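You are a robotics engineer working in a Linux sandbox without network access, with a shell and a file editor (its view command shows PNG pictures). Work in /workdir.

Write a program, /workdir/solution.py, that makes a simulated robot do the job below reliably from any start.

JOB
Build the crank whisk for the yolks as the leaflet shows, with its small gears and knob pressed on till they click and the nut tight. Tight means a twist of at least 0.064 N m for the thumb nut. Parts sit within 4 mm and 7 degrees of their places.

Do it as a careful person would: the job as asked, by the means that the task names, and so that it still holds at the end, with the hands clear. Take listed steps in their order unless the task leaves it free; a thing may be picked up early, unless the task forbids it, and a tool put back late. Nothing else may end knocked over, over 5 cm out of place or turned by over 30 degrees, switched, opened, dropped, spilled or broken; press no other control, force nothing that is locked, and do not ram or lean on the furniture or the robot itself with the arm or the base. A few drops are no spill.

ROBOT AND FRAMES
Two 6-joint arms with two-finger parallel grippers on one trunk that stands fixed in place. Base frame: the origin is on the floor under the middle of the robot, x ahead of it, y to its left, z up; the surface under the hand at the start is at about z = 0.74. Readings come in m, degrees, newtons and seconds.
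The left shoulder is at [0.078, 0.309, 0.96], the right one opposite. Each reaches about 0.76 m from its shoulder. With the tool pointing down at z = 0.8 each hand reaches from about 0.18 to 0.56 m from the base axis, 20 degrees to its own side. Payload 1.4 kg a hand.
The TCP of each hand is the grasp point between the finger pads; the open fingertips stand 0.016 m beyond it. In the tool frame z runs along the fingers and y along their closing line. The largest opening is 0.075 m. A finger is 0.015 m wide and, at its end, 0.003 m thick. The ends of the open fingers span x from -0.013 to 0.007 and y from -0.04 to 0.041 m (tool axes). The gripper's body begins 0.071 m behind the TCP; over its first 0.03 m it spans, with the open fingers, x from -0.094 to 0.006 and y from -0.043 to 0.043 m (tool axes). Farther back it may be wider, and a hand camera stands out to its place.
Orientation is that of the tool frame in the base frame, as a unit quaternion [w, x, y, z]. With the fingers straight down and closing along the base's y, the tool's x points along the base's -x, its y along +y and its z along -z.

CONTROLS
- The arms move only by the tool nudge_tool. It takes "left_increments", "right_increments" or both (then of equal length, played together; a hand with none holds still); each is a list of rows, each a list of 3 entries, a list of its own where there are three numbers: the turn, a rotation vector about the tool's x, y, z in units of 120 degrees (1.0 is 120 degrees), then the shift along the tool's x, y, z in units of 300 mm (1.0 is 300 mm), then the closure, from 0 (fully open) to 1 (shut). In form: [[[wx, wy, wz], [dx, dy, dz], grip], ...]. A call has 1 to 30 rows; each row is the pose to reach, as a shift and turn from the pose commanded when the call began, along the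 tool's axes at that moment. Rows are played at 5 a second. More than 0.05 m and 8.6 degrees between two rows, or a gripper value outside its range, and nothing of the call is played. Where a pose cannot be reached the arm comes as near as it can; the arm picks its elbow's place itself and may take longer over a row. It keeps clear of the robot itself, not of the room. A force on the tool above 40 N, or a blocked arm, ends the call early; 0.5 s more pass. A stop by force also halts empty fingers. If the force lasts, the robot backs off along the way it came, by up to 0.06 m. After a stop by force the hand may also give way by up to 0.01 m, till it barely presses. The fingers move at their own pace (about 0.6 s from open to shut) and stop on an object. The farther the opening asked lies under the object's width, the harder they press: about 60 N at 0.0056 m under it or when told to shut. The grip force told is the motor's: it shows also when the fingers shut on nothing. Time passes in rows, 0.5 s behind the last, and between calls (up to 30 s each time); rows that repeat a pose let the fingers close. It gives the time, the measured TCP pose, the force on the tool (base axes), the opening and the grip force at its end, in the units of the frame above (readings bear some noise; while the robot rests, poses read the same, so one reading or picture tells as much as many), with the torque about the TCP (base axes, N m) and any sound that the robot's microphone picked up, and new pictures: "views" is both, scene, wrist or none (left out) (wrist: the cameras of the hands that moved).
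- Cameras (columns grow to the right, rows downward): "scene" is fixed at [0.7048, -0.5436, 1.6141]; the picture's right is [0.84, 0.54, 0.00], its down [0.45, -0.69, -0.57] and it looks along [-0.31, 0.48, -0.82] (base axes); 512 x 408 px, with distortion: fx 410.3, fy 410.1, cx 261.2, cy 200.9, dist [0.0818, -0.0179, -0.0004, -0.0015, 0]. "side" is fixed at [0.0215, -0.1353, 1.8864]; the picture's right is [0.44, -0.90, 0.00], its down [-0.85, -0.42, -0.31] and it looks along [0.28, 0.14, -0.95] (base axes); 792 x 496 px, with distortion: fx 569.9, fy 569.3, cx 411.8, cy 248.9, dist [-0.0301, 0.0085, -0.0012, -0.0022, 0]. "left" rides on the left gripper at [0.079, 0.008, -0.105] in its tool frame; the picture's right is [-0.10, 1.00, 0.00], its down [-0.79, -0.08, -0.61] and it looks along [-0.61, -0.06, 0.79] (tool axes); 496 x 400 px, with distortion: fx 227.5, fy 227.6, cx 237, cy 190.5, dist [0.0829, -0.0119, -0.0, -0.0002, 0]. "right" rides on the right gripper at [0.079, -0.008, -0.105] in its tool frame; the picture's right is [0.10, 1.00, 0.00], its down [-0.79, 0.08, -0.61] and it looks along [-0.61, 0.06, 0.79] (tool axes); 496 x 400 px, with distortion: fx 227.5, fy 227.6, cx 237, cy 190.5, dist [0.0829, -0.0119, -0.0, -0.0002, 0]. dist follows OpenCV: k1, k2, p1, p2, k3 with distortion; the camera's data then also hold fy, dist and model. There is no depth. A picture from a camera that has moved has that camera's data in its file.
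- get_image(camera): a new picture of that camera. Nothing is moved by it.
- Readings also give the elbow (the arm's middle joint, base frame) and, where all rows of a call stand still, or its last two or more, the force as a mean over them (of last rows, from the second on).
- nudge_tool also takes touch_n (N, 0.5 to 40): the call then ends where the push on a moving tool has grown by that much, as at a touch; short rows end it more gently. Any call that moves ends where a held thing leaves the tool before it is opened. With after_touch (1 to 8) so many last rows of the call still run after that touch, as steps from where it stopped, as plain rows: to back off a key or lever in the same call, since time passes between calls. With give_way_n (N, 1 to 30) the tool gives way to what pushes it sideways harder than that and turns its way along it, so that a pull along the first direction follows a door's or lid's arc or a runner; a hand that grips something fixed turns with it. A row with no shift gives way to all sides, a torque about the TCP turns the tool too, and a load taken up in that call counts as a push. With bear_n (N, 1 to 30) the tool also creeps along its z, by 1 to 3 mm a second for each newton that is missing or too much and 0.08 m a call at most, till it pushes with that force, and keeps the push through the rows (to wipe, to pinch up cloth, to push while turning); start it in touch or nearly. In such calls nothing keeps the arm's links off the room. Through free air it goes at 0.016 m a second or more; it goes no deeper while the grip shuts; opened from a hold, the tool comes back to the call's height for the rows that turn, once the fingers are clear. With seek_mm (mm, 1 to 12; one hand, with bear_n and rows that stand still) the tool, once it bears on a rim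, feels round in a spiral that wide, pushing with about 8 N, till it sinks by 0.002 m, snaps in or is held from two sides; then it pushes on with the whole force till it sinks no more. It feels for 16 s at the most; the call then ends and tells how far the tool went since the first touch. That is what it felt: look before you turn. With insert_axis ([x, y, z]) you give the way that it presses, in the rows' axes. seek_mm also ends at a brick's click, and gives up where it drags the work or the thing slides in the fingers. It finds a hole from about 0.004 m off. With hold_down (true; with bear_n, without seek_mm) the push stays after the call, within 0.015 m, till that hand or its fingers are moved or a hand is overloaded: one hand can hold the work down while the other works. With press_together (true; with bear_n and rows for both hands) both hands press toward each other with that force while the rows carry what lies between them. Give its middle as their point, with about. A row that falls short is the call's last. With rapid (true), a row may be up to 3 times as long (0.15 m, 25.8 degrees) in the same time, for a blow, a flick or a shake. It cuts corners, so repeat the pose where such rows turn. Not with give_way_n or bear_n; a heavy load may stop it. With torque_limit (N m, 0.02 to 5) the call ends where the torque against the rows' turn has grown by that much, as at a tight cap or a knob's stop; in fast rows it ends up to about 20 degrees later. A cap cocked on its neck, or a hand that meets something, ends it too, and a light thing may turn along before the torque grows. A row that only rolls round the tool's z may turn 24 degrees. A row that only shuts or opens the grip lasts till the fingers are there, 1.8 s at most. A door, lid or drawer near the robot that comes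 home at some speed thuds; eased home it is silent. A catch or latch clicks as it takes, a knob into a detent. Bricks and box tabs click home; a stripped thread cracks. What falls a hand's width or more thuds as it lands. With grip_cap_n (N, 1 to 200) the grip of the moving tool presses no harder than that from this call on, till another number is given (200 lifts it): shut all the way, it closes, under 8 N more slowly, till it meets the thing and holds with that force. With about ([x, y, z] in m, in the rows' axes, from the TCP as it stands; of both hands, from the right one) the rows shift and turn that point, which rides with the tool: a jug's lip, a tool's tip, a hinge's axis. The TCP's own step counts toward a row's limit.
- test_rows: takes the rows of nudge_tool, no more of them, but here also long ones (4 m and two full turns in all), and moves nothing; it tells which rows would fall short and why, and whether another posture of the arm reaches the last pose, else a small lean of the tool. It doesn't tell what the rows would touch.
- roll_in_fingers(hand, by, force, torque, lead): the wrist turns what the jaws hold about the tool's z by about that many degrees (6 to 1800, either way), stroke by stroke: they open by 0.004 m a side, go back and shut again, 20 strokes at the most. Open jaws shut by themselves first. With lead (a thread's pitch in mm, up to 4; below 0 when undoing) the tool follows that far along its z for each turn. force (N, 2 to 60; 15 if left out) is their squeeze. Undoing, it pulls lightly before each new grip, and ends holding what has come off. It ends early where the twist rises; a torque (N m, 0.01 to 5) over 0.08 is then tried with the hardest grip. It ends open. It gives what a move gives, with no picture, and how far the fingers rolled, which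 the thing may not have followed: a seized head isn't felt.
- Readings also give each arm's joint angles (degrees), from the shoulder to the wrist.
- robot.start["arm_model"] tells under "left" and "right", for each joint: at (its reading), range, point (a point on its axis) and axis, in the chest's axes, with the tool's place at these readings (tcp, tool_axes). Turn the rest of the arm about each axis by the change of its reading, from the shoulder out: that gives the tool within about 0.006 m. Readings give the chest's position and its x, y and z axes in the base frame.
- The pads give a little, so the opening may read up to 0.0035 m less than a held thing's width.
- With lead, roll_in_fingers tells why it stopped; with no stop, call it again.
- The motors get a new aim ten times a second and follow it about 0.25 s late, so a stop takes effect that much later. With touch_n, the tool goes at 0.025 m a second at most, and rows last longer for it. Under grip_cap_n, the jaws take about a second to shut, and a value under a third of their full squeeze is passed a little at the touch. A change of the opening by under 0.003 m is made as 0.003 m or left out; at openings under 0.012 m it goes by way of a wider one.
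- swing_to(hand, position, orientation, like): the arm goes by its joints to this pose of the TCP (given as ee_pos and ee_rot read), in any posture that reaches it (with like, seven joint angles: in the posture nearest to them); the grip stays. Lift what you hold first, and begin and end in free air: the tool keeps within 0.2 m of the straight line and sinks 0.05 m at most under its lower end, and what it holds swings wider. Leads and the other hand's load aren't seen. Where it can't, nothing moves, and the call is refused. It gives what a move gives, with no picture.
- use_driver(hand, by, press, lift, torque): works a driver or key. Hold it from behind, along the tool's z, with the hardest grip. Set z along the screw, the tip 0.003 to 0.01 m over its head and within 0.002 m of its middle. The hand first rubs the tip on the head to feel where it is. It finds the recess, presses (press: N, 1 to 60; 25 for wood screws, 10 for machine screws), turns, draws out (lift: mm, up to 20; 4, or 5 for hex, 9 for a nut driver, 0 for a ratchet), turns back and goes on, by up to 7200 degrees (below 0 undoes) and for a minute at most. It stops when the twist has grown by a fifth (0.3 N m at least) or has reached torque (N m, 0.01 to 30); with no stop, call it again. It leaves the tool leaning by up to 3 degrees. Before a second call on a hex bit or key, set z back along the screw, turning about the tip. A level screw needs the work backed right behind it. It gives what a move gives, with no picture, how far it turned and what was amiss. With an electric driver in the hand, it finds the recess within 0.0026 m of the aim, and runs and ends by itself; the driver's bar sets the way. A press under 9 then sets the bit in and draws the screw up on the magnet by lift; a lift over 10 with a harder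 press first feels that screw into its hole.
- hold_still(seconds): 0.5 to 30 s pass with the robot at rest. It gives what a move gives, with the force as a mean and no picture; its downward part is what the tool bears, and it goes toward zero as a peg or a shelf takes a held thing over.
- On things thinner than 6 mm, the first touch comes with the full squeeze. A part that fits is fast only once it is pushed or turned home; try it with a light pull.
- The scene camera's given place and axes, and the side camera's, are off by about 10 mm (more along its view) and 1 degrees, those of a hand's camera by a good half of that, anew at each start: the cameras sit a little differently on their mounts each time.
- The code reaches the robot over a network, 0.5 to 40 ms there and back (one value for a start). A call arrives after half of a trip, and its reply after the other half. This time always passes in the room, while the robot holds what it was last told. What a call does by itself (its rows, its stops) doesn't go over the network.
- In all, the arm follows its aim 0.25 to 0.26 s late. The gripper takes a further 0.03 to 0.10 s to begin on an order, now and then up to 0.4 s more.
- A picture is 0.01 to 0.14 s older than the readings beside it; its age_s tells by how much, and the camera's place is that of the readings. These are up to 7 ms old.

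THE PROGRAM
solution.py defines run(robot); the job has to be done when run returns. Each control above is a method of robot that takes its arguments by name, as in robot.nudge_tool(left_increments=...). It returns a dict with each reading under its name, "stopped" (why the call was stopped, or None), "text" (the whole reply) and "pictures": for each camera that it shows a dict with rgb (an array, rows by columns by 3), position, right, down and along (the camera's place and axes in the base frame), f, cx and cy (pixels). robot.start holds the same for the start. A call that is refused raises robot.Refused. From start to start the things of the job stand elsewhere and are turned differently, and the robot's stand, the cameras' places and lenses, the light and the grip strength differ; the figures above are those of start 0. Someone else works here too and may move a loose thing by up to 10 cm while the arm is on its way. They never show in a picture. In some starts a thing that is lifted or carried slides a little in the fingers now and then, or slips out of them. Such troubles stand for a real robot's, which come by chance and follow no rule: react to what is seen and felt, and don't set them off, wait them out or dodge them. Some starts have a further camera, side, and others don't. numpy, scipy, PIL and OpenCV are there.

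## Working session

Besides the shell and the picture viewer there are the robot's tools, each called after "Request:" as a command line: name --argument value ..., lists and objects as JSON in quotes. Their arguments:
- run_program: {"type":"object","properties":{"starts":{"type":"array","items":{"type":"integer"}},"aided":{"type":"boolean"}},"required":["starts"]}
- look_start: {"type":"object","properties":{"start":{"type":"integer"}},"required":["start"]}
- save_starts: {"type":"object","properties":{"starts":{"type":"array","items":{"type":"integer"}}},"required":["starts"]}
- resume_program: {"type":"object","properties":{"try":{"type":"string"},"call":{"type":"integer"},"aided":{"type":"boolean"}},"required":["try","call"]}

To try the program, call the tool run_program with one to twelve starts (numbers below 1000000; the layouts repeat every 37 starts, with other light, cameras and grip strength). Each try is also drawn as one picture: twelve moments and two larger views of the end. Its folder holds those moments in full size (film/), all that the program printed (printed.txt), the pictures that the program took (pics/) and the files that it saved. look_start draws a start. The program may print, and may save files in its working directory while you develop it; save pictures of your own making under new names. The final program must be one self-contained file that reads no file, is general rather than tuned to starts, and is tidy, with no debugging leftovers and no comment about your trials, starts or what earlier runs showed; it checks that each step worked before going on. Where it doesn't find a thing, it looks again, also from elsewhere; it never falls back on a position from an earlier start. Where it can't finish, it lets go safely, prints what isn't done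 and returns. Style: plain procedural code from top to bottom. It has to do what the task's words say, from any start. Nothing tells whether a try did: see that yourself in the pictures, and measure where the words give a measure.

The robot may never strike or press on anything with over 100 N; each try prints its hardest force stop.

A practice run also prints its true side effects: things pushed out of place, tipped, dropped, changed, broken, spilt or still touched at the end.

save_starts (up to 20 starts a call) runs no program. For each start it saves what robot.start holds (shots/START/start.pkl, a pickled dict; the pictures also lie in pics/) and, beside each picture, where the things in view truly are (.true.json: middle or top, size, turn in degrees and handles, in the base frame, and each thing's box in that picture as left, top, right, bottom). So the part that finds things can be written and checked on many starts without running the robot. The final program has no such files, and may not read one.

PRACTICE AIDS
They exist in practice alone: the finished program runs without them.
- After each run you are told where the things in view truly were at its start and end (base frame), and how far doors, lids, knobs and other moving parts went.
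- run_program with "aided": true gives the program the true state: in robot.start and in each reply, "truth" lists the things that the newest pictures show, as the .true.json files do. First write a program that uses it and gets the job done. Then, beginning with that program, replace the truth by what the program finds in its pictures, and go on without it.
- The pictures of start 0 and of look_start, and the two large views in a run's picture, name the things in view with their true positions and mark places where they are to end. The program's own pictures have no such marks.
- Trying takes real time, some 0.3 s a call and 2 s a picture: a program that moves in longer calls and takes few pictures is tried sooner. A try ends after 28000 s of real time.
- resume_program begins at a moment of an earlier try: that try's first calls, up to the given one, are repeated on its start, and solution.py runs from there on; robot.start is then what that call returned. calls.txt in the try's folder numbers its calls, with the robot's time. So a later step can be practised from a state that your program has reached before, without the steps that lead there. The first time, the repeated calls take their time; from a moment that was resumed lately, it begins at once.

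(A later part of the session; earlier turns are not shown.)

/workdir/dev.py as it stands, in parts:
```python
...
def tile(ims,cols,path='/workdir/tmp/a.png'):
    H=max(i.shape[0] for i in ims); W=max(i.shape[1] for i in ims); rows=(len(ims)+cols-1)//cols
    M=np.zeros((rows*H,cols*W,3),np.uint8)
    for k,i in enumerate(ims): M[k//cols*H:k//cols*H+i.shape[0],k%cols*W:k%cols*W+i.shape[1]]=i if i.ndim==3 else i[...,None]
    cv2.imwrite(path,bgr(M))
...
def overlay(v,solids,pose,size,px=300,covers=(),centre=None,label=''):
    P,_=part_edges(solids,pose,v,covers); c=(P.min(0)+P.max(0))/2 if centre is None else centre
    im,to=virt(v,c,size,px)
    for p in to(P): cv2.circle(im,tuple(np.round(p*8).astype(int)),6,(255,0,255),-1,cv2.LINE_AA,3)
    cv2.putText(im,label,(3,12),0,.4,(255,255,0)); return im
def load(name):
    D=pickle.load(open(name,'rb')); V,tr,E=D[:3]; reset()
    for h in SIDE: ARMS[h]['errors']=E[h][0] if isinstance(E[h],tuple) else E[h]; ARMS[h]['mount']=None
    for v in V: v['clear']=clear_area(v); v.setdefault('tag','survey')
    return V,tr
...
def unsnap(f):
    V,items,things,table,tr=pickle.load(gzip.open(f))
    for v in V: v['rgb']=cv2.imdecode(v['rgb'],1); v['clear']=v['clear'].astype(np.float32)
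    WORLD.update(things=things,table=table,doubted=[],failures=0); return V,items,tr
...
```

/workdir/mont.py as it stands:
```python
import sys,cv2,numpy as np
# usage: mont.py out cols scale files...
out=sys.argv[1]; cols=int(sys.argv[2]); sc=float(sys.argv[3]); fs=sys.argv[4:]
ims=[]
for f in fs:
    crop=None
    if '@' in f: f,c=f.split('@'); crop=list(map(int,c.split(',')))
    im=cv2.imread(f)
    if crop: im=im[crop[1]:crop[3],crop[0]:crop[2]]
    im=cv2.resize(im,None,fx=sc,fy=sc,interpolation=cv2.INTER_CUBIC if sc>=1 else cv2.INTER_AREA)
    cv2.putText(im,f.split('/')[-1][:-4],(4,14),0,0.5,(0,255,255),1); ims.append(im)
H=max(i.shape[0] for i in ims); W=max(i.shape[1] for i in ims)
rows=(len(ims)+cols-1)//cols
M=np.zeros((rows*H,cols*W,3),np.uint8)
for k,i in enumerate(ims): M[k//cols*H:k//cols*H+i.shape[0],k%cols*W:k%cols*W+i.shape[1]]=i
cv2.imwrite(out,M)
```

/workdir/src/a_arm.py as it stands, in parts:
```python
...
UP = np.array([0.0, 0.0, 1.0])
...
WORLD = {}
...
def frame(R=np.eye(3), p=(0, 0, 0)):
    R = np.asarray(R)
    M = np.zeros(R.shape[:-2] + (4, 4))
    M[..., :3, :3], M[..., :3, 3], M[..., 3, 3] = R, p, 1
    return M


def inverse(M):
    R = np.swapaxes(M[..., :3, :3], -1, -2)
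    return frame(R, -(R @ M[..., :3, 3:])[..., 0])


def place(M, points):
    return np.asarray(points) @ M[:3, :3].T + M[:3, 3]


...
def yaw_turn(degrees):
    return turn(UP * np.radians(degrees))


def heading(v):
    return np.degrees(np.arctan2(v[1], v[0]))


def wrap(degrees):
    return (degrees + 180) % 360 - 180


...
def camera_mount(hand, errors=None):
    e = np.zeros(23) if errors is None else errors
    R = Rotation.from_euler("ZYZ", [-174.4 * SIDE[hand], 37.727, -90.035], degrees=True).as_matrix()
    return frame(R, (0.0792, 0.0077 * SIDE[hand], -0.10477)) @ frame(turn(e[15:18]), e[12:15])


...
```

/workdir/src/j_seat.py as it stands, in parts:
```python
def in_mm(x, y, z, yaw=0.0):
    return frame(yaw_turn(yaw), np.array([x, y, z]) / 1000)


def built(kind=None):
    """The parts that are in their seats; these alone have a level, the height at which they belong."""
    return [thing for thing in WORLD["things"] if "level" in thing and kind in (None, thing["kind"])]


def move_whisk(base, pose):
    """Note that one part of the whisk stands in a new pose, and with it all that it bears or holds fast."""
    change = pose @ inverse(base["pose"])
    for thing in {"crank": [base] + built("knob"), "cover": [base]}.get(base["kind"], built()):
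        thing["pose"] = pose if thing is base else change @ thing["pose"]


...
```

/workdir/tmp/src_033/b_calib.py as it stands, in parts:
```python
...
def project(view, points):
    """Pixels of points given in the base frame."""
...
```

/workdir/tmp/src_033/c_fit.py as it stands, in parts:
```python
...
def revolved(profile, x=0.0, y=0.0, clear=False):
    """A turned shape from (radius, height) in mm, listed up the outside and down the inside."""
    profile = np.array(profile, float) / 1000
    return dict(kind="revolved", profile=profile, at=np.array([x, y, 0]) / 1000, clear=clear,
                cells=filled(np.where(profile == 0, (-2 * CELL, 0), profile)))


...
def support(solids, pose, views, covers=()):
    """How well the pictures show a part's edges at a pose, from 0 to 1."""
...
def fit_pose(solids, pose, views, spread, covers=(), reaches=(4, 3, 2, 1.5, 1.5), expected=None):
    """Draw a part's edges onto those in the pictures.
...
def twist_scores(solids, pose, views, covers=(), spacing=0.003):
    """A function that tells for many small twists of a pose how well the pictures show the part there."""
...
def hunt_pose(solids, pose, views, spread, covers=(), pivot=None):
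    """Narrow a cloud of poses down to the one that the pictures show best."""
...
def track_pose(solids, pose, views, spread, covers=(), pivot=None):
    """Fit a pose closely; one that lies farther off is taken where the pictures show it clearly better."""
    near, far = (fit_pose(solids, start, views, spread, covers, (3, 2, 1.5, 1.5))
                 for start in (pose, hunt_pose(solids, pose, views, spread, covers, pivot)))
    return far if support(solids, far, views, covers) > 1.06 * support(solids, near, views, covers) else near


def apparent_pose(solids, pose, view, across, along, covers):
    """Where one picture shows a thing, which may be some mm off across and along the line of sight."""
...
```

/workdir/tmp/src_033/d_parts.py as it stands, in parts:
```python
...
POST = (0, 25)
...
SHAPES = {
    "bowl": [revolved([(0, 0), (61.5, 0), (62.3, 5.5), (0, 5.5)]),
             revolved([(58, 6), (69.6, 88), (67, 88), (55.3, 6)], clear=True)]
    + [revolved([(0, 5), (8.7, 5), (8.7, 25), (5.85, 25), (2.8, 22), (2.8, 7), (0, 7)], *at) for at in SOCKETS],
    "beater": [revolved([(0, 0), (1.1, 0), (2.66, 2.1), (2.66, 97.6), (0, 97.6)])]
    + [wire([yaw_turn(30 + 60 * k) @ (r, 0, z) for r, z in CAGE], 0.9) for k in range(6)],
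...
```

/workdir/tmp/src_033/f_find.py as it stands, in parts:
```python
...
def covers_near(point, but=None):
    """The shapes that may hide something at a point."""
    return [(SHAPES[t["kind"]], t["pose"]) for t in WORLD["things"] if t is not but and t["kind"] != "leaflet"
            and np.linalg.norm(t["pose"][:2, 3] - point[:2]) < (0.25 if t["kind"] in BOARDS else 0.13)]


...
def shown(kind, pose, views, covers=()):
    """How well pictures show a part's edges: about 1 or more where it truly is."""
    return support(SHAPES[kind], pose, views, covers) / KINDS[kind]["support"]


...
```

```bash
cd /workdir/runs && python ../mont.py /tmp/m.png 1 1.0 037_start34/s1184_checknut.jpg 037_start34/s1190_checknut.jpg 037_start6/s1233_checknut.jpg 037_start6/s1243_checknut.jpg; grep -h "sight nut" 037_start*/log.txt
```

```text
[1184 229s] sight nut 1.103 [ 0.24 25.82 73.32]
[1190 230s] sight nut 0.9 [-0.87 25.39 71.07]
[1858 234s] sight nut 0.809 [-0.45 24.93 69.26]
[1060 239s] sight nut 0.858 [-1.09 24.63 71.17]
[1070 240s] sight nut 1.121 [-1.05 24.85 73.84]
[1436 243s] sight nut 1.109 [ 0.38 24.78 67.7 ]
[1502 274s] sight nut 1.219 [-1.55 24.71 73.73]
[1514 275s] sight nut 1.108 [-1.35 25.37 74.39]
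[1776 277s] sight nut 1.153 [ 0.32 24.98 67.62]
[1137 228s] sight nut 0.895 [ 0.88 26.21 74.05]
[1143 229s] sight nut 1.085 [ 0.43 23.16 72.74]
[1419 232s] sight nut 1.134 [-0.15 25.1  68.3 ]
[1063 214s] sight nut 1.036 [ 0.43 25.45 73.91]
[1069 215s] sight nut 1.056 [-2.26 23.68 73.77]
[1343 218s] sight nut 1.044 [-0.86 25.12 67.67]
[1084 212s] sight nut 1.143 [ 0.48 25.11 74.17]
[1090 213s] sight nut 1.133 [-0.1  24.44 74.  ]
[1380 216s] sight nut 1.107 [ 0.05 24.85 67.97]
[1057 220s] sight nut 1.053 [ 0.87 24.72 74.3 ]
[1063 221s] sight nut 1.082 [-0.18 24.9  74.39]
[1435 224s] sight nut 0.955 [-0.11 24.97 68.62]
[1233 228s] sight nut 1.134 [ 0.   24.58 73.97]
[1243 230s] sight nut 0.825 [ 0.19 25.44 69.87]
[1824 233s] sight nut 1.131 [ 0.21 24.87 68.62]
[1968 235s] sight nut 1.147 [ 1.61 24.66 67.46]
```

View /tmp/m.png

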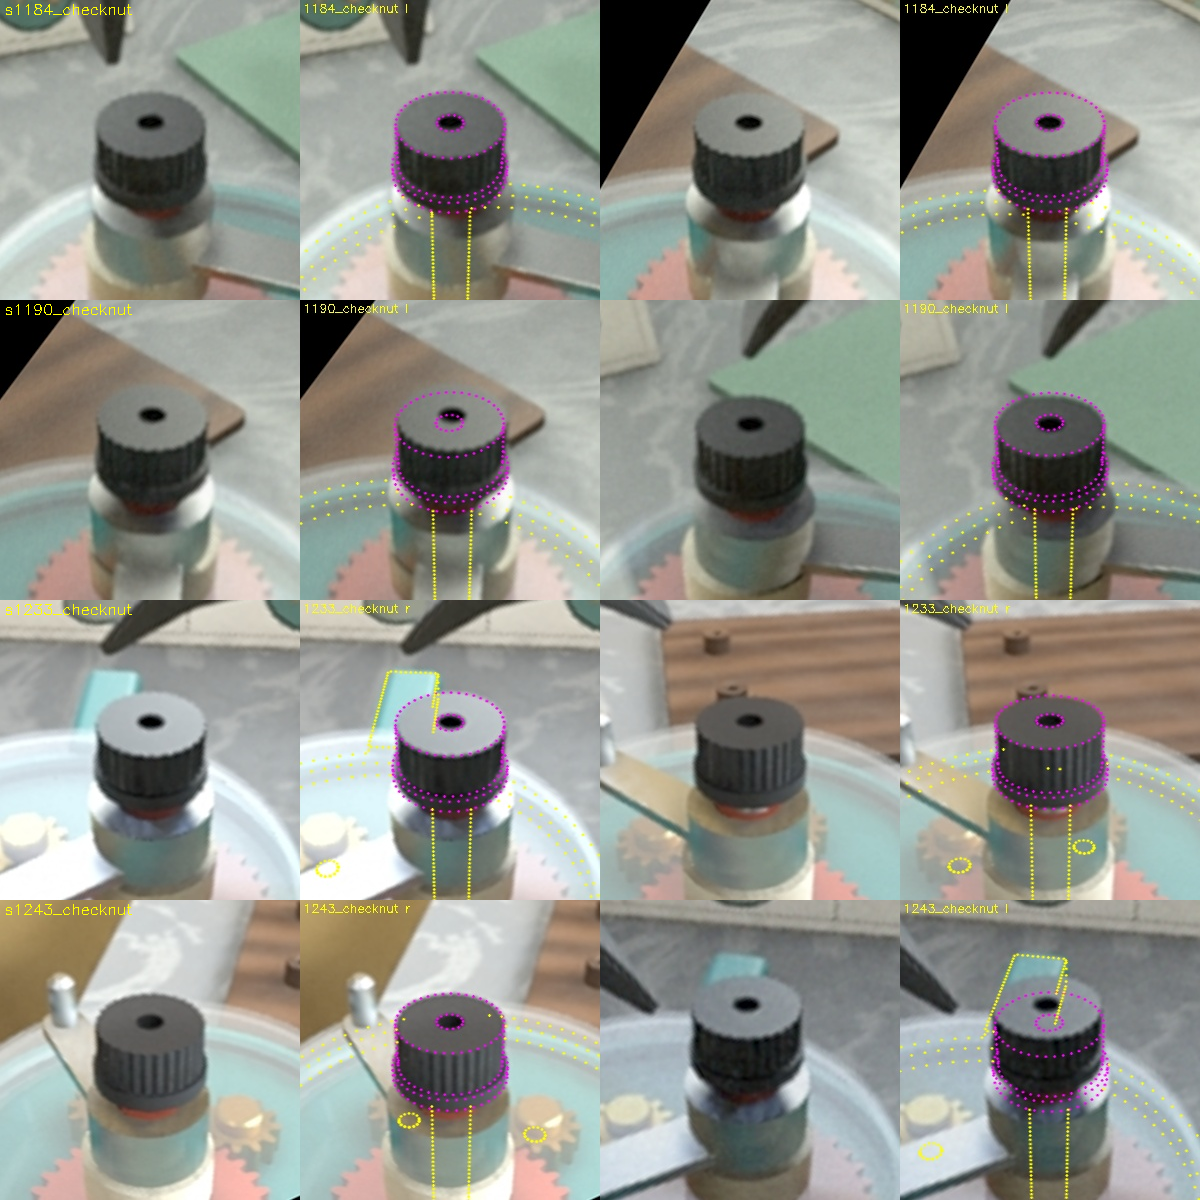

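```bash
cd /workdir && grep -h "^\[12[34]3" runs/037_start6/log.txt | cut -c1-200; grep -h "^\[11[89][04]" runs/037_start34/log.txt | cut -c1-200; grep -h "^\[1858" runs/037_start34/log.txt | cut -c1-200;  grep -h "^\[1060" runs/037_start35/log.txt | cut -c1-200; cat > t.py <<'E'
from dev import *
ims=[]
for f in ('037_start6/s1243_checknut','037_start34/s1190_checknut','037_start35/s1060_checknut'):
    V,items,tr=unsnap(f'runs/{f}.pgz'); lid=built('lid')[0]
    for v in V: ims.append(overlay(v,SHAPES['lid'],lid['pose'],.2,500,covers_near(lid['pose'][:3,3],lid),lid['pose'][:3,3]+UP*.04))
tile(ims,2,'/tmp/m.png')
E
python t.py
```

```text
[1233 228s]   base lid 0.813 [ 0.45 -0.26  0.11] [[0.2, 0.2, -0.2], [0.2, -0.3, 0.6]]
[1233 228s] sight nut 1.134 [ 0.   24.58 73.97]
[1233 229s] check nut True [0.42 0.77 0.35 0.  ]
[1233 229s] CHECKPOINT before knob
[1243 230s]   base lid 0.798 [-0.54  0.55 -0.14] [[0.8, 0.8, 3.2], [-0.4, -0.9, -0.2]]
[1243 230s] sight nut 0.825 [ 0.19 25.44 69.87]
[1243 230s] nut grip [('l', 0, 0, 75, 4.33), ('l', 6, -115, 105, 4.97), ('l', 6, 0, 45, 3.4), ('l', 12, -110, 105, 4.52), ('l', 12, -5, 35, 2.86), ('l', 20, -95, 90, 3.8)]
[1184 229s]   base lid 0.913 [-0.62  0.74 -0.2 ] [[0.2, 0.3, -0.2], [-0.0, -0.2, 0.3]]
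[1184 229s] sight nut 1.103 [ 0.24 25.82 73.32]
[1184 229s] check nut True [0.85 0.12 0.59 0.  ]
[1184 229s] CHECKPOINT before knob
[1190 230s]   base lid 0.845 [ 0.12 -0.47  0.15] [[0.1, -0.3, -0.3], [0.3, -0.9, 2.7]]
[1190 230s] sight nut 0.9 [-0.87 25.39 71.07]
[1190 230s] nut grip [('l', 0, -30, 205, 5.46), ('l', 6, -115, 110, 4.99), ('l', 6, -210, 25, 5.04), ('l', 12, -110, 105, 4.52), ('l', 12, -25, 45, 3.41), ('l', 20, -105, 100, 3.9), ('l', 20, -35, 20,
[1858 234s]   base lid 0.815 [ 1.13 -0.17 -1.11] [[-0.3, -0.3, -0.0], [-2.1, 0.4, -2.0]]
[1858 234s] sight nut 0.809 [-0.45 24.93 69.26]
[1060 239s]   base lid 0.799 [-0.64  0.13  0.34] [[1.1, -0.4, 2.9], [0.1, -0.1, -0.1]]
[1060 239s] sight nut 0.858 [-1.09 24.63 71.17]
[1060 239s] check nut True [ 1.15 -2.03  0.52  0.  ]
[1060 239s] CHECKPOINT before knob
```

View /tmp/m.png

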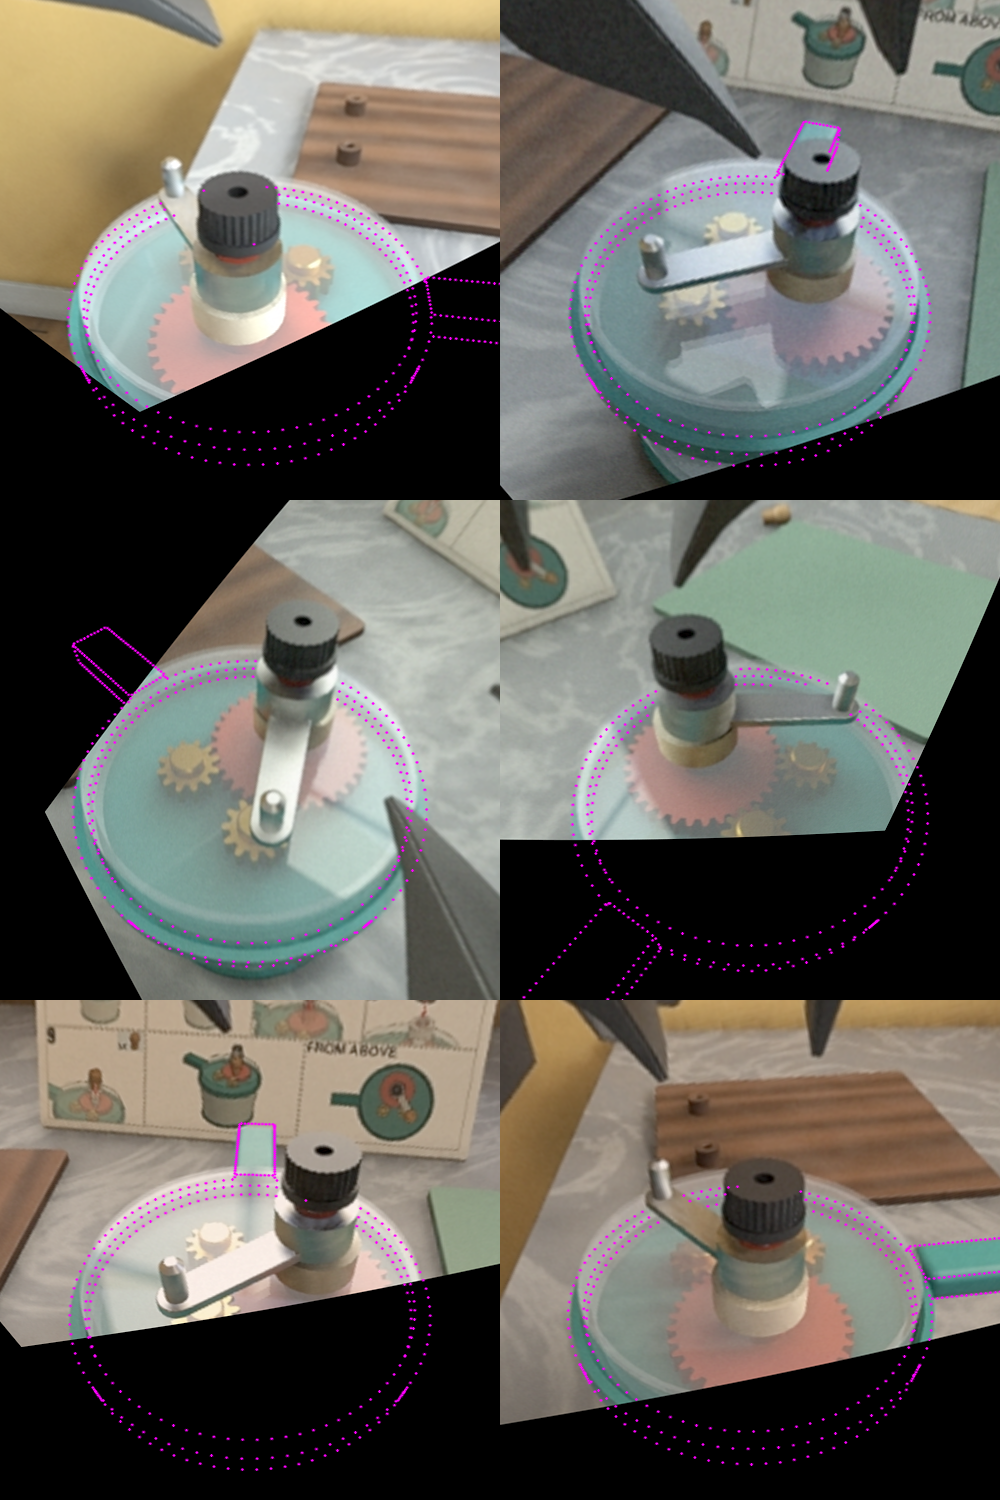

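```bash
cd /workdir && sed -n 1,37p src/g_look.py; sed -n 60,83p src/g_look.py; grep -n "def look\b" -A22 src/*.py | cut -d- -f3-; grep -n "def camera_of\|def camera_mount\|def tool\b\|def tool(" -A7 src/*.py | cut -d- -f3-
```

```text
# Postures of the left arm, high over the table, that tell the errors of its joints apart.
SURVEY = np.radians([[49, 12, 14, -31, -39, 71], [40, 28, -13, -20, -27, 62], [32, 25, -16, -26, -1, 50],
                     [30, 23, 10, -18, 27, -53], [19, 48, -28, -23, 34, -72], [23, 38, -34, -18, 6, -79],
                     [-9, -30, 39, -30, -11, -89], [-48, 39, -22, -31, 35, -60], [-35, 44, -38, -14, -1, -66],
                     [-30, 38, -16, -19, 31, -76], [-25, 41, -20, -16, 30, -65], [-6, 32, -27, -26, 0, 11],
                     [-17, 17, 10, -21, -31, 74], [-48, 14, 6, -18, 7, 89]])


def view_postures(hand, points, near, far):
    """Random postures in which a hand's camera sees one of the points past its fingers, and the camera's poses."""
    random, count = WORLD["random"], len(points)
    wrist = np.radians(random.uniform((-15, -85, -65, -105), (15, 35, 65, 105), (count, 4)))
    wrist[:, 0] += np.radians(heading((points - shoulder(hand)).T))
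    R = Rotation.from_euler("ZYX", wrist[:, :3]).as_matrix() @ turn(wrist[:, 3:] * UP) @ DOWN
    sight = unit(random.uniform((-0.65, -0.4, 1), (-0.17, 0.4, 1), (count, 3))) * random.uniform(near, far, (count, 1))
    q = rough_joints(hand, frame(R, points - np.einsum("nij,nj->ni", R, sight + camera_mount(hand)[:3, 3])))
    q = q[joint_margin(q) > 5]
    return q, true_tool(hand, q) @ camera_mount(hand, ARMS[hand]["errors"])


def in_picture(hand, cameras, points, gap):
    """For each pose of a hand's camera, which points lie in its picture clear of the fingers and the robot's stand."""
    view, eyes = ARMS[hand]["view"], cameras[:, None, :3, 3]
    own = (points - eyes) @ cameras[:, :3, :3]
    over = (eyes[..., 0] > 0.175) | (np.cross((0.175, 0, 0.86) - eyes, points - eyes)[..., 1] < 0)
    return over * sample(clear_area(dict(view, gap=gap), 8), project(dict(lens=view["lens"], camera=np.eye(4)), own))


def placed_balls(hand, q):
    """Centres and radii of the balls that fill an arm in a posture."""
    balls = hand_balls(ARMS[hand]["gap"])
    centres, radii = arm_balls(hand, q)
    return np.r_[place(true_tool(hand, q), balls[:, :3]), centres], np.r_[balls[:, 3], radii]


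    """The best few hands and postures for seeing some points from about some distance."""
    middle, options = (points.min(0) + points.max(0)) / 2, []
    others = obstacles(subject).data
    others = others[(np.linalg.norm(others - middle, axis=1) < distance) & (others[:, 2] > points[:, 2].min() + 0.01)]
    others = others[::max(1, len(others) // 300)]
    for hand in hands:
        q, cameras = view_postures(hand, np.tile(middle, (2500, 1)), distance, 1.7 * distance)
        sight = middle - cameras[:, :3, 3]
        length = np.linalg.norm(sight, axis=1)
        merit = distance / length / (1 + ((np.degrees(np.arcsin(-sight[:, 2] / length)) - slope) / 25) ** 2)
        merit *= in_picture(hand, cameras, points, ARMS[hand]["gap"]).mean(1) ** 3
        merit /= 1 + 0.4 * np.linalg.norm((q - ARMS[hand]["q"]) * JOINT_REACH, axis=1)
        if unlike is not None:
            merit *= 0.15 + np.cross(unit(sight * (1, 1, 0)), unit((middle - unlike[:3, 3]) * (1, 1, 0)))[:, 2] ** 2
        for other in beside:
            merit *= np.interp(arms_apart(hand, q, other), (0.015, 0.016, 0.06), (0, 0.7, 1))
        best = np.argsort(-merit)[:min(250, np.count_nonzero(merit))]
        best = best[posture_room(hand, q[best], other=False) > 0.015][:60]
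        centres, radii = placed_balls(OTHER[hand], beside[0]) if len(beside) else (np.zeros((0, 3)), np.zeros(0))
        shares = open_sight(cameras[best, :3, 3], points, np.r_[centres, others], np.r_[radii, np.full(len(others), 0.002)])
        options += [(-merit[k] * (0.05 + share) ** 1.5, hand, k, q[k]) for k, share in zip(best, shares)]
    return [(hand, q) for _, hand, _, q in sorted(options)[:6]]


src/b_calib.py:81:def look(hand):
    """A new picture of a hand's camera, with its true pose."""
    reply = WORLD["robot"].get_image(camera=hand)
    ARMS[hand]["q"] = read_joints(hand, reply)
    listen(reply)
    return make_view(hand, reply["pictures"][hand])


def fit_mount(hand, views):
    """Find how the camera sits on its hand from the outline of the open fingers."""
    views = [v for v in views if v["hand"] == hand and v["gap"] > 0.07]
    grey = np.percentile([v["rgb"].mean(-1) for v in views], 65, axis=0).astype(np.float32)
    points, tangents, sides = [], [], []
    for side in (-1, 1):
        corners = FINGER_OUTLINE * (1, side, 1) + (0, side * 0.0375, 0)
        for a, b, count in zip(corners, corners[1:], (16, 12, 1, 3, 8, 8)):
            for share in 0.1 + 0.8 * (np.arange(count) + 0.5) / count:
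                points.append(a + (b - a) * share), tangents.append(unit(b - a)), sides.append([side])
    points, tangents = np.array(points), np.array(tangents)

    def pixels(mount, at=points):
        return project(dict(lens=views[0]["lens"], camera=camera_mount(hand, np.r_[np.zeros(12), mount])), at)

src/a_arm.py:177:def camera_mount(hand, errors=None):
    e = np.zeros(23) if errors is None else errors
    R = Rotation.from_euler("ZYZ", [-174.4 * SIDE[hand], 37.727, -90.035], degrees=True).as_matrix()
    return frame(R, (0.0792, 0.0077 * SIDE[hand], -0.10477)) @ frame(turn(e[15:18]), e[12:15])


def joints_for(hand, M, play=0.0):
    """The motor angles that truly bring the tool to M (one pose or a stack of them)."""

src/a_arm.py:192:def tool(hand):
    arm = ARMS[hand]
    return true_tool(hand, arm["q"], arm["play"])


def camera_frame(picture):
    u, _, v = np.linalg.svd(np.array([picture["right"], picture["down"], picture["along"]]).T)
    return frame(u @ v, picture["position"])
```

```bash
cd /workdir && grep -n "def make_view" -A16 src/*.py | cut -d- -f3-; grep -n "def true_tool" -A14 src/*.py | cut -d- -f3-;  grep -n "def read_joints" -A16 src/*.py | cut -d- -f3-
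```

```text
src/b_calib.py:66:def make_view(hand, picture):
    arm = ARMS[hand]
    view = dict(hand=hand, rgb=picture["rgb"], lens={k: picture[k] for k in ("f", "fy", "cx", "cy", "dist")},
                q=arm["q"].copy(), play=arm["play"].copy(), gap=arm["gap"])
    locate_view(view)
    return view


def locate_view(view):
    hand = view["hand"]
    view["tool"] = true_tool(hand, view["q"], view["play"])
    view["camera"] = view["tool"] @ camera_mount(hand, ARMS[hand]["errors"])
    view["clear"] = clear_area(view, 2 if "mount" in ARMS[hand] else 14)


def look(hand):
    """A new picture of a hand's camera, with its true pose."""
src/a_arm.py:168:def true_tool(hand, q, play=0.0, errors=None):
    """Where the tool truly is when the motors read q."""
    e = ARMS[hand]["errors"] if errors is None else errors
    torques = gravity_torques(hand, q)
    q = q + e[6:12] + np.r_[0, e[18:22], 0] * torques + WRIST_PLAY * np.tanh(torques / 0.05) + e[22] * play
    R = turn(e[3:6])
    return frame(R, shoulder(hand) - R @ shoulder(hand) + e[:3]) @ forward(hand, q)


def camera_mount(hand, errors=None):
    e = np.zeros(23) if errors is None else errors
    R = Rotation.from_euler("ZYZ", [-174.4 * SIDE[hand], 37.727, -90.035], degrees=True).as_matrix()
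    return frame(R, (0.0792, 0.0077 * SIDE[hand], -0.10477)) @ frame(turn(e[15:18]), e[12:15])


src/a_arm.py:202:def read_joints(hand, reply):
    picture = reply["pictures"].get(hand)
    if picture is not None:
        return backward(hand, camera_frame(picture) @ inverse(camera_mount(hand)))
    w, x, y, z = reply[hand + "_ee_rot"]
    return backward(hand, frame(Rotation.from_quat([x, y, z, w]).as_matrix(), reply[hand + "_ee_pos"]))


def listen(reply):
    if "snap" in reply["text"] or "click" in reply["text"]:
        WORLD["clicked"] = True


def take_readings(reply, hand, via=()):
    """Note a reply for the hand that moved; via are the joint angles that it passed."""
    arm = ARMS[hand]
    q = read_joints(hand, reply)
```

```bash
cd /workdir && cat > t.py <<'E'
from dev import *
import copy
def raised(solid,z,x=0,y=0): return revolved(1000*solid['profile']+(0,z),*(1000*solid['at'][:2]+(x,y)),solid['clear'])
CASE=[raised(s,15) for s in SHAPES['cover']]+[raised(SHAPES['crank'][0],51.5,*POST)]
def sight_base2(base,views,extra):
    solids=SHAPES[base['kind']]+extra
    covers=[(s,M) for s,M in covers_near(base["pose"][:3, 3], base) if not(extra and (s is SHAPES['cover'] or s is SHAPES['crank']))]
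    upright = frame(yaw_turn(heading(base["pose"][:2, 0])), np.r_[base["pose"][:2, 3], base["level"]])
    move_whisk(base, track_pose(solids, upright, views, [2.5, 2.5, 0.05, 0.02, 0.02, 3], covers)); sh=[]
    for view in views:
        seen = apparent_pose(solids, base["pose"], view, 1.2, 0.8, covers)
        view["camera"] = base["pose"] @ inverse(seen) @ view["camera"]; sh.append(np.linalg.norm(1000*(seen-base['pose'])[:3,3]))
    return support(solids,base['pose'],views,covers)/.55,np.array(sh)
def fresh(f):
    V,items,tr=unsnap(f); d=os.path.dirname(f); ck=sorted(glob.glob(d+'/ck_*.pkl'))[0]; A=pickle.load(open(ck,'rb'))[1]
    for v in V: v['camera']=v['tool']@camera_mount(v['hand'],A[v['hand']]['errors'])
    return V,items,tr
if __name__=='__main__':
  for f in sorted(glob.glob('runs/037_*/s*_checknut.pgz')):
    out=[]
    for extra in ([],CASE):
        V,items,tr=fresh(f); lid,nut=built('lid')[0],built('nut')[0]; rel=(inverse(lid['pose'])@nut['pose'])[2,3]
        n=int(f.split('/s')[-1][:4]); late=int(f.split('/s')[-1][:4])>1300
        nut['pose']=lid['pose']@in_mm(*POST,67.5 if late else 73.2)
        s,sh=sight_base2(lid,V,extra)
        covers=covers_near(nut["pose"][:3, 3], nut); solids=SHAPES['nut']
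        pose = hunt_pose(solids, nut["pose"], V, [1, 1, 1.5, 2, 2, 3], covers); pose = fit_pose(solids, pose, V, [2, 2, 2, 2, 2, 5], covers, (3, 2, 1.5))
        out+=[f"{s:.2f} {sh.round(1)} nut {shown('nut',pose,V,covers):.2f} {(1000*(inverse(lid['pose'])@pose)[:3,3]).round(1)}"]
    print(f[5:24],' | '.join(out))
E
python t.py
```

```text
037_start34/s1184_c 0.90 [0.3 0.4] nut 1.10 [ 0.3 25.8 73.3] | 0.83 [1.1 1.7] nut 1.10 [-0.4 26.2 74.3]
037_start34/s1190_c 0.85 [0.3 2.7] nut 0.92 [-0.9 25.5 71.3] | 0.81 [1.1 0.4] nut 1.05 [ 0.4 24.9 74.1]
037_start34/s1858_c 0.84 [0.4 2.2] nut 0.89 [-0.4 25.4 69.1] | 0.76 [0.3 0.8] nut 0.97 [-0.5 25.3 68.3]
037_start35/s1060_c 0.79 [2.8 0.5] nut 1.07 [ 1.7 22.6 73.8] | 0.84 [0.4 1.3] nut 1.08 [-0.9 24.5 73.8]
037_start35/s1070_c 0.90 [0.6 1.6] nut 1.09 [-1.1 24.5 73.1] | 0.89 [1.2 0.5] nut 1.10 [-1.2 24.  74. ]
037_start35/s1436_c 0.86 [0.3 0.6] nut 1.11 [ 0.3 24.8 67.7] | 0.83 [0.6 0.2] nut 1.10 [-0.7 24.1 68. ]
037_start45/s1502_c 0.78 [0.7 0.4] nut 1.22 [-1.6 24.9 73.8] | 0.82 [0.2 0.3] nut 1.22 [ 0.7 25.1 73.8]
037_start45/s1514_c 0.84 [0.4 1.5] nut 1.12 [-0.8 25.3 74.1] | 0.90 [0.7 0.8] nut 1.13 [ 0.9 25.3 73.6]
037_start45/s1776_c 0.69 [0.3 0.1] nut 1.15 [ 0.6 24.8 67.5] | 0.78 [0.7 0.5] nut 1.14 [ 0.1 24.5 67.6]
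037_start46/s1137_c 0.85 [0.4 2. ] nut 0.92 [ 0.8 26.  73.9] | 0.88 [0.5 0.3] nut 1.11 [-1.  24.6 74. ]
037_start46/s1143_c 0.94 [0.5 2.7] nut 1.09 [ 0.4 23.2 72.7] | 0.93 [0.2 0.7] nut 1.05 [-0.9 24.7 73.9]
037_start46/s1419_c 0.92 [0.8 0.2] nut 1.14 [-0.8 24.9 67.6] | 0.91 [0.8 0.1] nut 1.15 [-0.8 24.7 67.4]
037_start47/s1063_c 0.96 [0.5 0.3] nut 1.03 [ 0.4 25.5 73.9] | 0.96 [1.  0.2] nut 1.04 [ 0.3 24.5 74.1]
037_start47/s1069_c 0.72 [0.5 5.3] nut 0.85 [-2.9 23.7 68.1] | 0.82 [0.2 0.5] nut 1.06 [ 0.3 24.7 73.9]
037_start47/s1343_c 0.97 [0.8 0.7] nut 1.04 [-0.8 25.3 67.6] | 0.95 [1.1 1. ] nut 1.03 [-0.9 24.  68.2]
037_start48/s1084_c 0.78 [0.4 0.7] nut 1.13 [ 0.5 25.3 74.1] | 0.85 [0.5 0.3] nut 1.15 [-0.3 24.8 74. ]
037_start48/s1090_c 0.94 [1.2 0.3] nut 1.12 [-0.1 24.5 74. ] | 0.98 [0.3 0.2] nut 1.17 [ 0.5 24.7 73.4]
037_start48/s1380_c 0.91 [0.8 0.4] nut 1.11 [-0.3 24.7 67.9] | 0.97 [0.3 0.8] nut 1.12 [ 0.1 25.  67.9]
037_start50/s1057_c 0.88 [0.9 0.4] nut 1.06 [ 0.9 24.8 74.3] | 0.88 [0.9 0.6] nut 1.08 [ 1.2 24.6 73.9]
037_start50/s1063_c 0.83 [0.2 0.9] nut 1.09 [-0.3 24.6 74.4] | 0.80 [0.4 0.6] nut 1.07 [-0.7 25.9 74.2]
037_start50/s1435_c 0.91 [0.5 0.4] nut 0.98 [-0.1 25.1 68.4] | 0.95 [1.8 0.5] nut 0.95 [ 0.7 24.6 67.1]
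037_start6/s1233_ch 0.82 [0.4 0.3] nut 1.13 [-0.3 24.6 74.1] | 0.90 [0.3 0.7] nut 1.13 [-0.8 24.8 74.2]
037_start6/s1243_ch 0.80 [3.4 1.1] nut 0.83 [ 0.  25.6 69.8] | 0.94 [0.7 0.4] nut 1.10 [-0.6 24.4 73.9]
037_start6/s1824_ch 0.88 [1.1 0.5] nut 1.14 [ 0.3 24.7 68.7] | 0.92 [0.7 0.8] nut 1.13 [-0.8 25.  68.7]
037_start6/s1968_ch 0.79 [0.2 0.4] nut 1.13 [ 1.9 24.5 67.6] | 0.84 [0.3 0.3] nut 1.13 [-0.8 24.9 68. ]
```

```bash
cd /workdir && cat > t2.py <<'E'
from t import *
def crank2(lid,views):
    crank=built('crank')[0]
    covers=covers_near(crank['pose'][:3,3],crank)
    now=heading((inverse(lid['pose'])@crank['pose'])[:2,0])
    poses=[lid['pose']@in_mm(*POST,51.5,now+y) for y in np.arange(-20,20.1,1)]
    sc=[twist_scores(SHAPES['crank'],p,views,covers,.002)(np.zeros((1,6)),1.0)[0] for p in poses]
    best=poses[int(np.argmax(sc))]
    pose=fit_pose(SHAPES['crank'],best,views,[.7,.7,.05,.02,.02,1.5],covers,(2,1.5,1.5)); move_whisk(crank,pose); sh=[]
    for view in views:
        seen=apparent_pose(SHAPES['crank'],pose,view,.7,.5,covers); view["camera"] = pose @ inverse(seen) @ view["camera"]; sh.append(np.linalg.norm(1000*(seen-pose)[:3,3]))
    return np.array([shown('crank',pose,[v],covers) for v in views]),np.array(sh),now+np.argmax(sc)-20
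if __name__=='__main__':
 for d in sys.argv[1:]:
  for f in sorted(glob.glob(f'runs/{d}/s*_seatknob.pgz')):
    V,items,tr=unsnap(f); lid,crank=built('lid')[0],built('crank')[0]
    peg=lambda: place(crank['pose'],np.array([.0581,0,.018]))
    old=[project(v,peg()) for v in V]; cov=covers_near(crank['pose'][:3,3],crank); so=np.array([shown('crank',crank['pose'],[v],cov) for v in V]); yo=heading((inverse(lid['pose'])@crank['pose'])[:2,0])
    V,items,tr=fresh(f); lid,crank=built('lid')[0],built('crank')[0]
    for t in WORLD['things']:
        if t.get('built'): t.setdefault('level',t['pose'][2,3])
    t0=time.time(); s,sh=sight_base2(lid,V,CASE); s2,sh2,y=crank2(lid,V)
    dev=np.array([np.linalg.norm(project(v,peg())-o)*np.linalg.norm(peg()-v['camera'][:3,3])/.2275 for v,o in zip(V,old)])
    T={t['name']:t['yaw'] for t in tr}
    print(f[5:22],f"lid {s:.2f} {sh.round(1)} crank old {so} {yo:.1f} new {s2} {sh2.round(1)} {y:.0f} {heading((inverse(lid['pose'])@crank['pose'])[:2,0]):.1f} true {wrap(T.get('crank arm',np.nan)-T.get('gear lid',np.nan))} peg moved {dev.round(1)}")
E
python t2.py '037_*'
```

```text
037_start34/s1939 lid 0.84 [0.9 0.6] crank old [0.87 1.04] -54.6 new [0.85 1.06] [0.1 2. ] -55 -54.3 true -54.0 peg moved [0.3 1.1]
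037_start34/s1949 lid 0.80 [1.4 0.5] crank old [0.93 1.11] -54.2 new [0.96 1.13] [0.3 1.6] -54 -54.1 true -54.0 peg moved [0.2 0.1]
037_start34/s1975 lid 0.75 [0.6 0.5] crank old [0.73 1.09] -55.0 new [0.78 1.07] [1.  0.4] -54 -54.7 true -52.0 peg moved [0.5 0.1]
037_start35/s1476 lid 0.72 [0.5 0.7] crank old [1.35 0.87] -53.1 new [1.33 0.9 ] [0.2 0.9] -54 -53.5 true -53.0 peg moved [0.2 0.2]
037_start35/s1488 lid 0.73 [1.  0.6] crank old [1.27 0.87] -53.1 new [1.25 0.84] [0.3 0.6] -54 -53.6 true -53.0 peg moved [0.2 0.4]
037_start35/s1506 lid 0.75 [0.2 1.5] crank old [1.21 0.87] -49.6 new [1.26 0.86] [0.2 2.4] -51 -50.3 true -53.0 peg moved [0.4 2.5]
037_start45/s1820 lid 0.93 [0.4 0.5] crank old [0.83 0.94] -58.1 new [0.83 0.9 ] [1.9 0.7] -56 -56.9 true -56.0 peg moved [0.5 0.6]
037_start45/s1830 lid 0.87 [0.9 0.6] crank old [0.88 0.95] -58.1 new [0.92 0.95] [0.9 0.5] -56 -57.0 true -56.0 peg moved [0.4 0.7]
037_start45/s1856 lid 1.00 [1.2 0.4] crank old [1.   1.14] -58.1 new [0.99 1.07] [0.2 0.3] -61 -60.5 true -56.0 peg moved [1.6 1.7]
037_start46/s1463 lid 0.82 [0.8 1.9] crank old [1.1  0.64] -51.6 new [1.13 0.64] [0.1 0.3] -55 -54.4 true -57.0 peg moved [0.1 3.1]
037_start46/s1475 lid 0.83 [0.1 1.7] crank old [1.21 0.5 ] -48.9 new [1.17 0.53] [0.1 0.4] -50 -49.8 true -57.0 peg moved [0.4 1.2]
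037_start46/s1481 lid 0.83 [0.6 1.7] crank old [1.16 0.56] -46.7 new [1.24 0.68] [0.1 0.3] -50 -50.0 true -57.0 peg moved [0.2 4.7]
037_start46/s1485 lid 0.82 [0.3 1.9] crank old [1.17 0.53] -47.0 new [1.18 0.58] [0.2 0.3] -50 -50.2 true -57.0 peg moved [0.2 4.5]
037_start46/s1509 lid 0.86 [0.3 1.5] crank old [1.01 1.09] -41.7 new [0.99 1.02] [0.7 0.3] -42 -41.9 true -58.0 peg moved [0.2 1.3]
037_start47/s1397 lid 0.86 [1.1 1.6] crank old [1.22 0.93] -58.8 new [1.21 0.99] [0.7 1.4] -58 -58.2 true -58.0 peg moved [0.2 2.2]
037_start47/s1411 lid 0.80 [0.3 0.9] crank old [1.15 0.83] -58.7 new [1.1  0.96] [1.3 2. ] -58 -58.1 true -58.0 peg moved [0.2 0.1]
037_start47/s1435 lid 0.84 [0.4 0.7] crank old [1.15 1.04] -58.4 new [1.08 1.01] [0.2 0.1] -59 -59.4 true -57.0 peg moved [1.8 0.4]
037_start48/s1416 lid 0.67 [0.3 0.7] crank old [0.88 1.08] -55.6 new [0.89 1.08] [0.9 0.7] -55 -55.0 true -55.0 peg moved [0.1 0.2]
037_start48/s1428 lid 0.75 [0.7 0.7] crank old [1.07 1.09] -55.6 new [1.11 1.08] [1.4 0.6] -56 -55.6 true -55.0 peg moved [0.1 0.1]
037_start48/s1452 lid 0.81 [0.1 0.8] crank old [0.78 1.  ] -51.2 new [0.98 0.72] [0.3 1.9] -62 -63.0 true -54.0 peg moved [7.  8.1]
037_start50/s1483 lid 1.00 [0.9 2.1] crank old [1.18 1.05] -55.2 new [1.13 1.13] [0.4 0.5] -56 -56.9 true -57.0 peg moved [1.8 1.5]
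037_start50/s1495 lid 1.01 [0.6 2.5] crank old [1.04 1.05] -55.0 new [1.18 1.1 ] [0.7 0.8] -56 -56.3 true -57.0 peg moved [1.3 0.9]
037_start50/s1499 lid 0.99 [0.7 1.9] crank old [1.16 1.03] -55.1 new [1.32 1.13] [0.5 0.8] -56 -56.3 true -57.0 peg moved [0.5 1.2]
037_start50/s1503 lid 1.00 [0.9 2.2] crank old [1.13 1.07] -55.0 new [1.26 1.17] [0.4 0.7] -56 -56.3 true -57.0 peg moved [1.  0.3]
037_start50/s1541 lid 0.91 [0.2 2.3] crank old [1.24 0.74] -54.5 new [1.26 0.71] [0.4 0.7] -56 -56.7 true -55.0 peg moved [1.1 0.9]
037_start50/s1545 lid 0.94 [0.7 1.9] crank old [1.27 0.94] -55.4 new [1.36 1.04] [0.4 1.7] -56 -56.3 true -57.0 peg moved [1.2 0.4]
037_start50/s1573 lid 0.94 [0.4 1.6] crank old [1.24 0.75] -53.3 new [1.35 0.89] [0.5 0.7] -56 -56.5 true -57.0 peg moved [2.5 3.1]
037_start6/s2057_ lid 0.76 [0.2 0.6] crank old [1.25 1.15] -51.0 new [1.26 1.15] [0.4 0.3] -51 -50.9 true -52.0 peg moved [0.1 0. ]
037_start6/s2065_ lid 0.73 [0.2 0.8] crank old [1.27 1.11] -51.0 new [1.28 1.12] [0.3 0.3] -51 -50.9 true -52.0 peg moved [0.  0.2]
037_start6/s2091_ lid 0.75 [0.1 0.4] crank old [1.15 1.01] -49.6 new [1.23 1.02] [0.3 0.3] -49 -47.6 true -51.0 peg moved [0.6 1.8]
```

```bash
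cd /workdir && cat > t3.py <<'E'
from t import *
for f in sorted(glob.glob('runs/037_*/s*_cranktwist.pgz')+glob.glob('runs/037_*/s*_checkcrank.pgz')):
    V,items,tr=fresh(f); lid,crank=built('lid')[0],built('crank')[0]
    s,sh=sight_base2(lid,V,CASE); covers=covers_near(crank['pose'][:3,3],crank); p=crank['pose']
    s0=shown('crank',track_pose(SHAPES['crank'],p,V,[1,1,.05,.02,.02,2],covers),V,covers)
    for _ in range(2): p=track_pose(SHAPES['crank'],p,V,[1,1,1,2,2,2],covers)
    M=inverse(lid['pose'])@p; T={t['name']:t for t in tr}
    print(f[5:33],f"{s0:.2f} {shown('crank',p,V,covers):.2f}",(1000*M[:3,3]).round(1),Rotation.from_matrix(M[:3,:3]).as_euler('ZYX',degrees=True).round(1),'peg',round(1000*place(M,np.array([.0581,0,0]))[2],1),'true',wrap(T['crank arm']['yaw']-T['gear lid']['yaw']),T['crank arm']['tilt'])
E
python t3.py
```

```text
037_start34/s1105_checkcrank 1.44 1.42 [-0.  25.1 51.5] [-53.8   0.8   0.2] peg 50.7 true -55.0 1
037_start34/s1865_cranktwist 1.06 1.19 [ 0.7 26.3 50.9] [-54.6   2.   -0.4] peg 48.9 true -54.0 2
037_start34/s2027_cranktwist 1.19 1.22 [ 0.8 24.7 52. ] [-51.1   3.    0.4] peg 49.0 true -52.0 2
037_start35/s0983_checkcrank 1.36 1.33 [ 0.4 24.3 51.9] [-53.6  -0.2   0.4] peg 52.1 true -55.0 1
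037_start35/s1443_cranktwist 1.16 1.18 [-0.5 24.4 52. ] [-53.5   0.5  -1.3] peg 51.5 true -53.0 1
037_start35/s1562_cranktwist 1.12 1.13 [-2.1 25.6 51.2] [-53.1   1.3  -4.5] peg 49.8 true -53.0 2
037_start35/s1586_cranktwist 0.96 0.99 [-0.7 25.7 51.8] [-54.6   2.7  -2. ] peg 49.1 true -54.0 2
037_start45/s1370_checkcrank 0.92 1.29 [-0.  25.2 51.7] [-54.1   4.   -1. ] peg 47.7 true -54.0 4
037_start45/s1783_cranktwist 0.92 1.02 [ 1.3 25.3 50.7] [-56.7   2.   -0.8] peg 48.7 true -56.0 2
037_start45/s1916_cranktwist 1.14 1.21 [ 0.3 26.2 51.5] [-56.3   2.4   0.5] peg 49.1 true -56.0 2
037_start46/s1074_checkcrank 1.40 1.41 [-0.3 25.1 51.6] [-55.8   0.3  -0.5] peg 51.3 true -55.0 0
037_start46/s1432_cranktwist 1.00 1.13 [-0.2 25.4 51.8] [-56.7   2.3  -0.8] peg 49.4 true -57.0 2
037_start46/s1628_cranktwist 1.37 1.38 [-0.5 25.4 51.6] [-58.    2.3  -0.4] peg 49.2 true -58.0 2
037_start47/s0986_checkcrank 1.24 1.39 [-0.5 26.5 51.7] [-55.3   4.4   1. ] peg 47.3 true -55.0 5
037_start47/s1350_cranktwist 1.12 1.25 [ 0.3 26.  51.8] [-58.1   2.1  -0.2] peg 49.7 true -58.0 2
037_start47/s1493_cranktwist 1.10 1.16 [-0.2 26.1 51.5] [-56.5   2.4   0.7] peg 49.1 true -57.0 2
037_start48/s1007_checkcrank 1.09 1.33 [-0.  25.6 51.3] [-54.2   2.3  -0. ] peg 48.9 true -55.0 3
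037_start48/s1389_cranktwist 1.12 1.24 [-0.4 25.  51.3] [-56.    2.7   0.1] peg 48.6 true -55.0 2
037_start48/s1502_cranktwist 1.38 1.40 [-0.2 25.2 51.1] [-54.7   1.7   0.3] peg 49.4 true -54.0 2
037_start50/s0962_checkcrank 1.11 1.13 [ 1.4 24.2 51.3] [-55.1   0.4   1.1] peg 50.9 true -56.0 1
037_start50/s1444_cranktwist 1.14 1.16 [ 0.5 25.7 51. ] [-56.5   1.    0.2] peg 49.9 true -57.0 1
037_start50/s1616_cranktwist 1.22 1.19 [ 0.4 25.1 52.1] [-57.8   0.7   0.1] peg 51.5 true -58.0 2
037_start6/s1148_checkcrank. 1.28 1.30 [-0.1 25.2 51.6] [-53.5   0.9  -0.8] peg 50.7 true -54.0 1
037_start6/s1975_cranktwist. 1.22 1.25 [-0.3 24.9 51.6] [-51.3   0.9  -0.9] peg 50.6 true -52.0 1
037_start6/s2145_cranktwist. 1.21 1.26 [-0.7 25.1 51.3] [-50.2   1.3   0.8] peg 50.0 true -51.0 2
037_start6/s2165_cranktwist. 1.26 1.28 [-0.2 25.3 51.8] [-50.5   0.3   0.5] peg 51.6 true -51.0 2
037_start6/s2187_cranktwist. 1.24 1.24 [-0.7 25.4 51.4] [-53.8   1.6   1.5] peg 49.8 true -54.0 2
```

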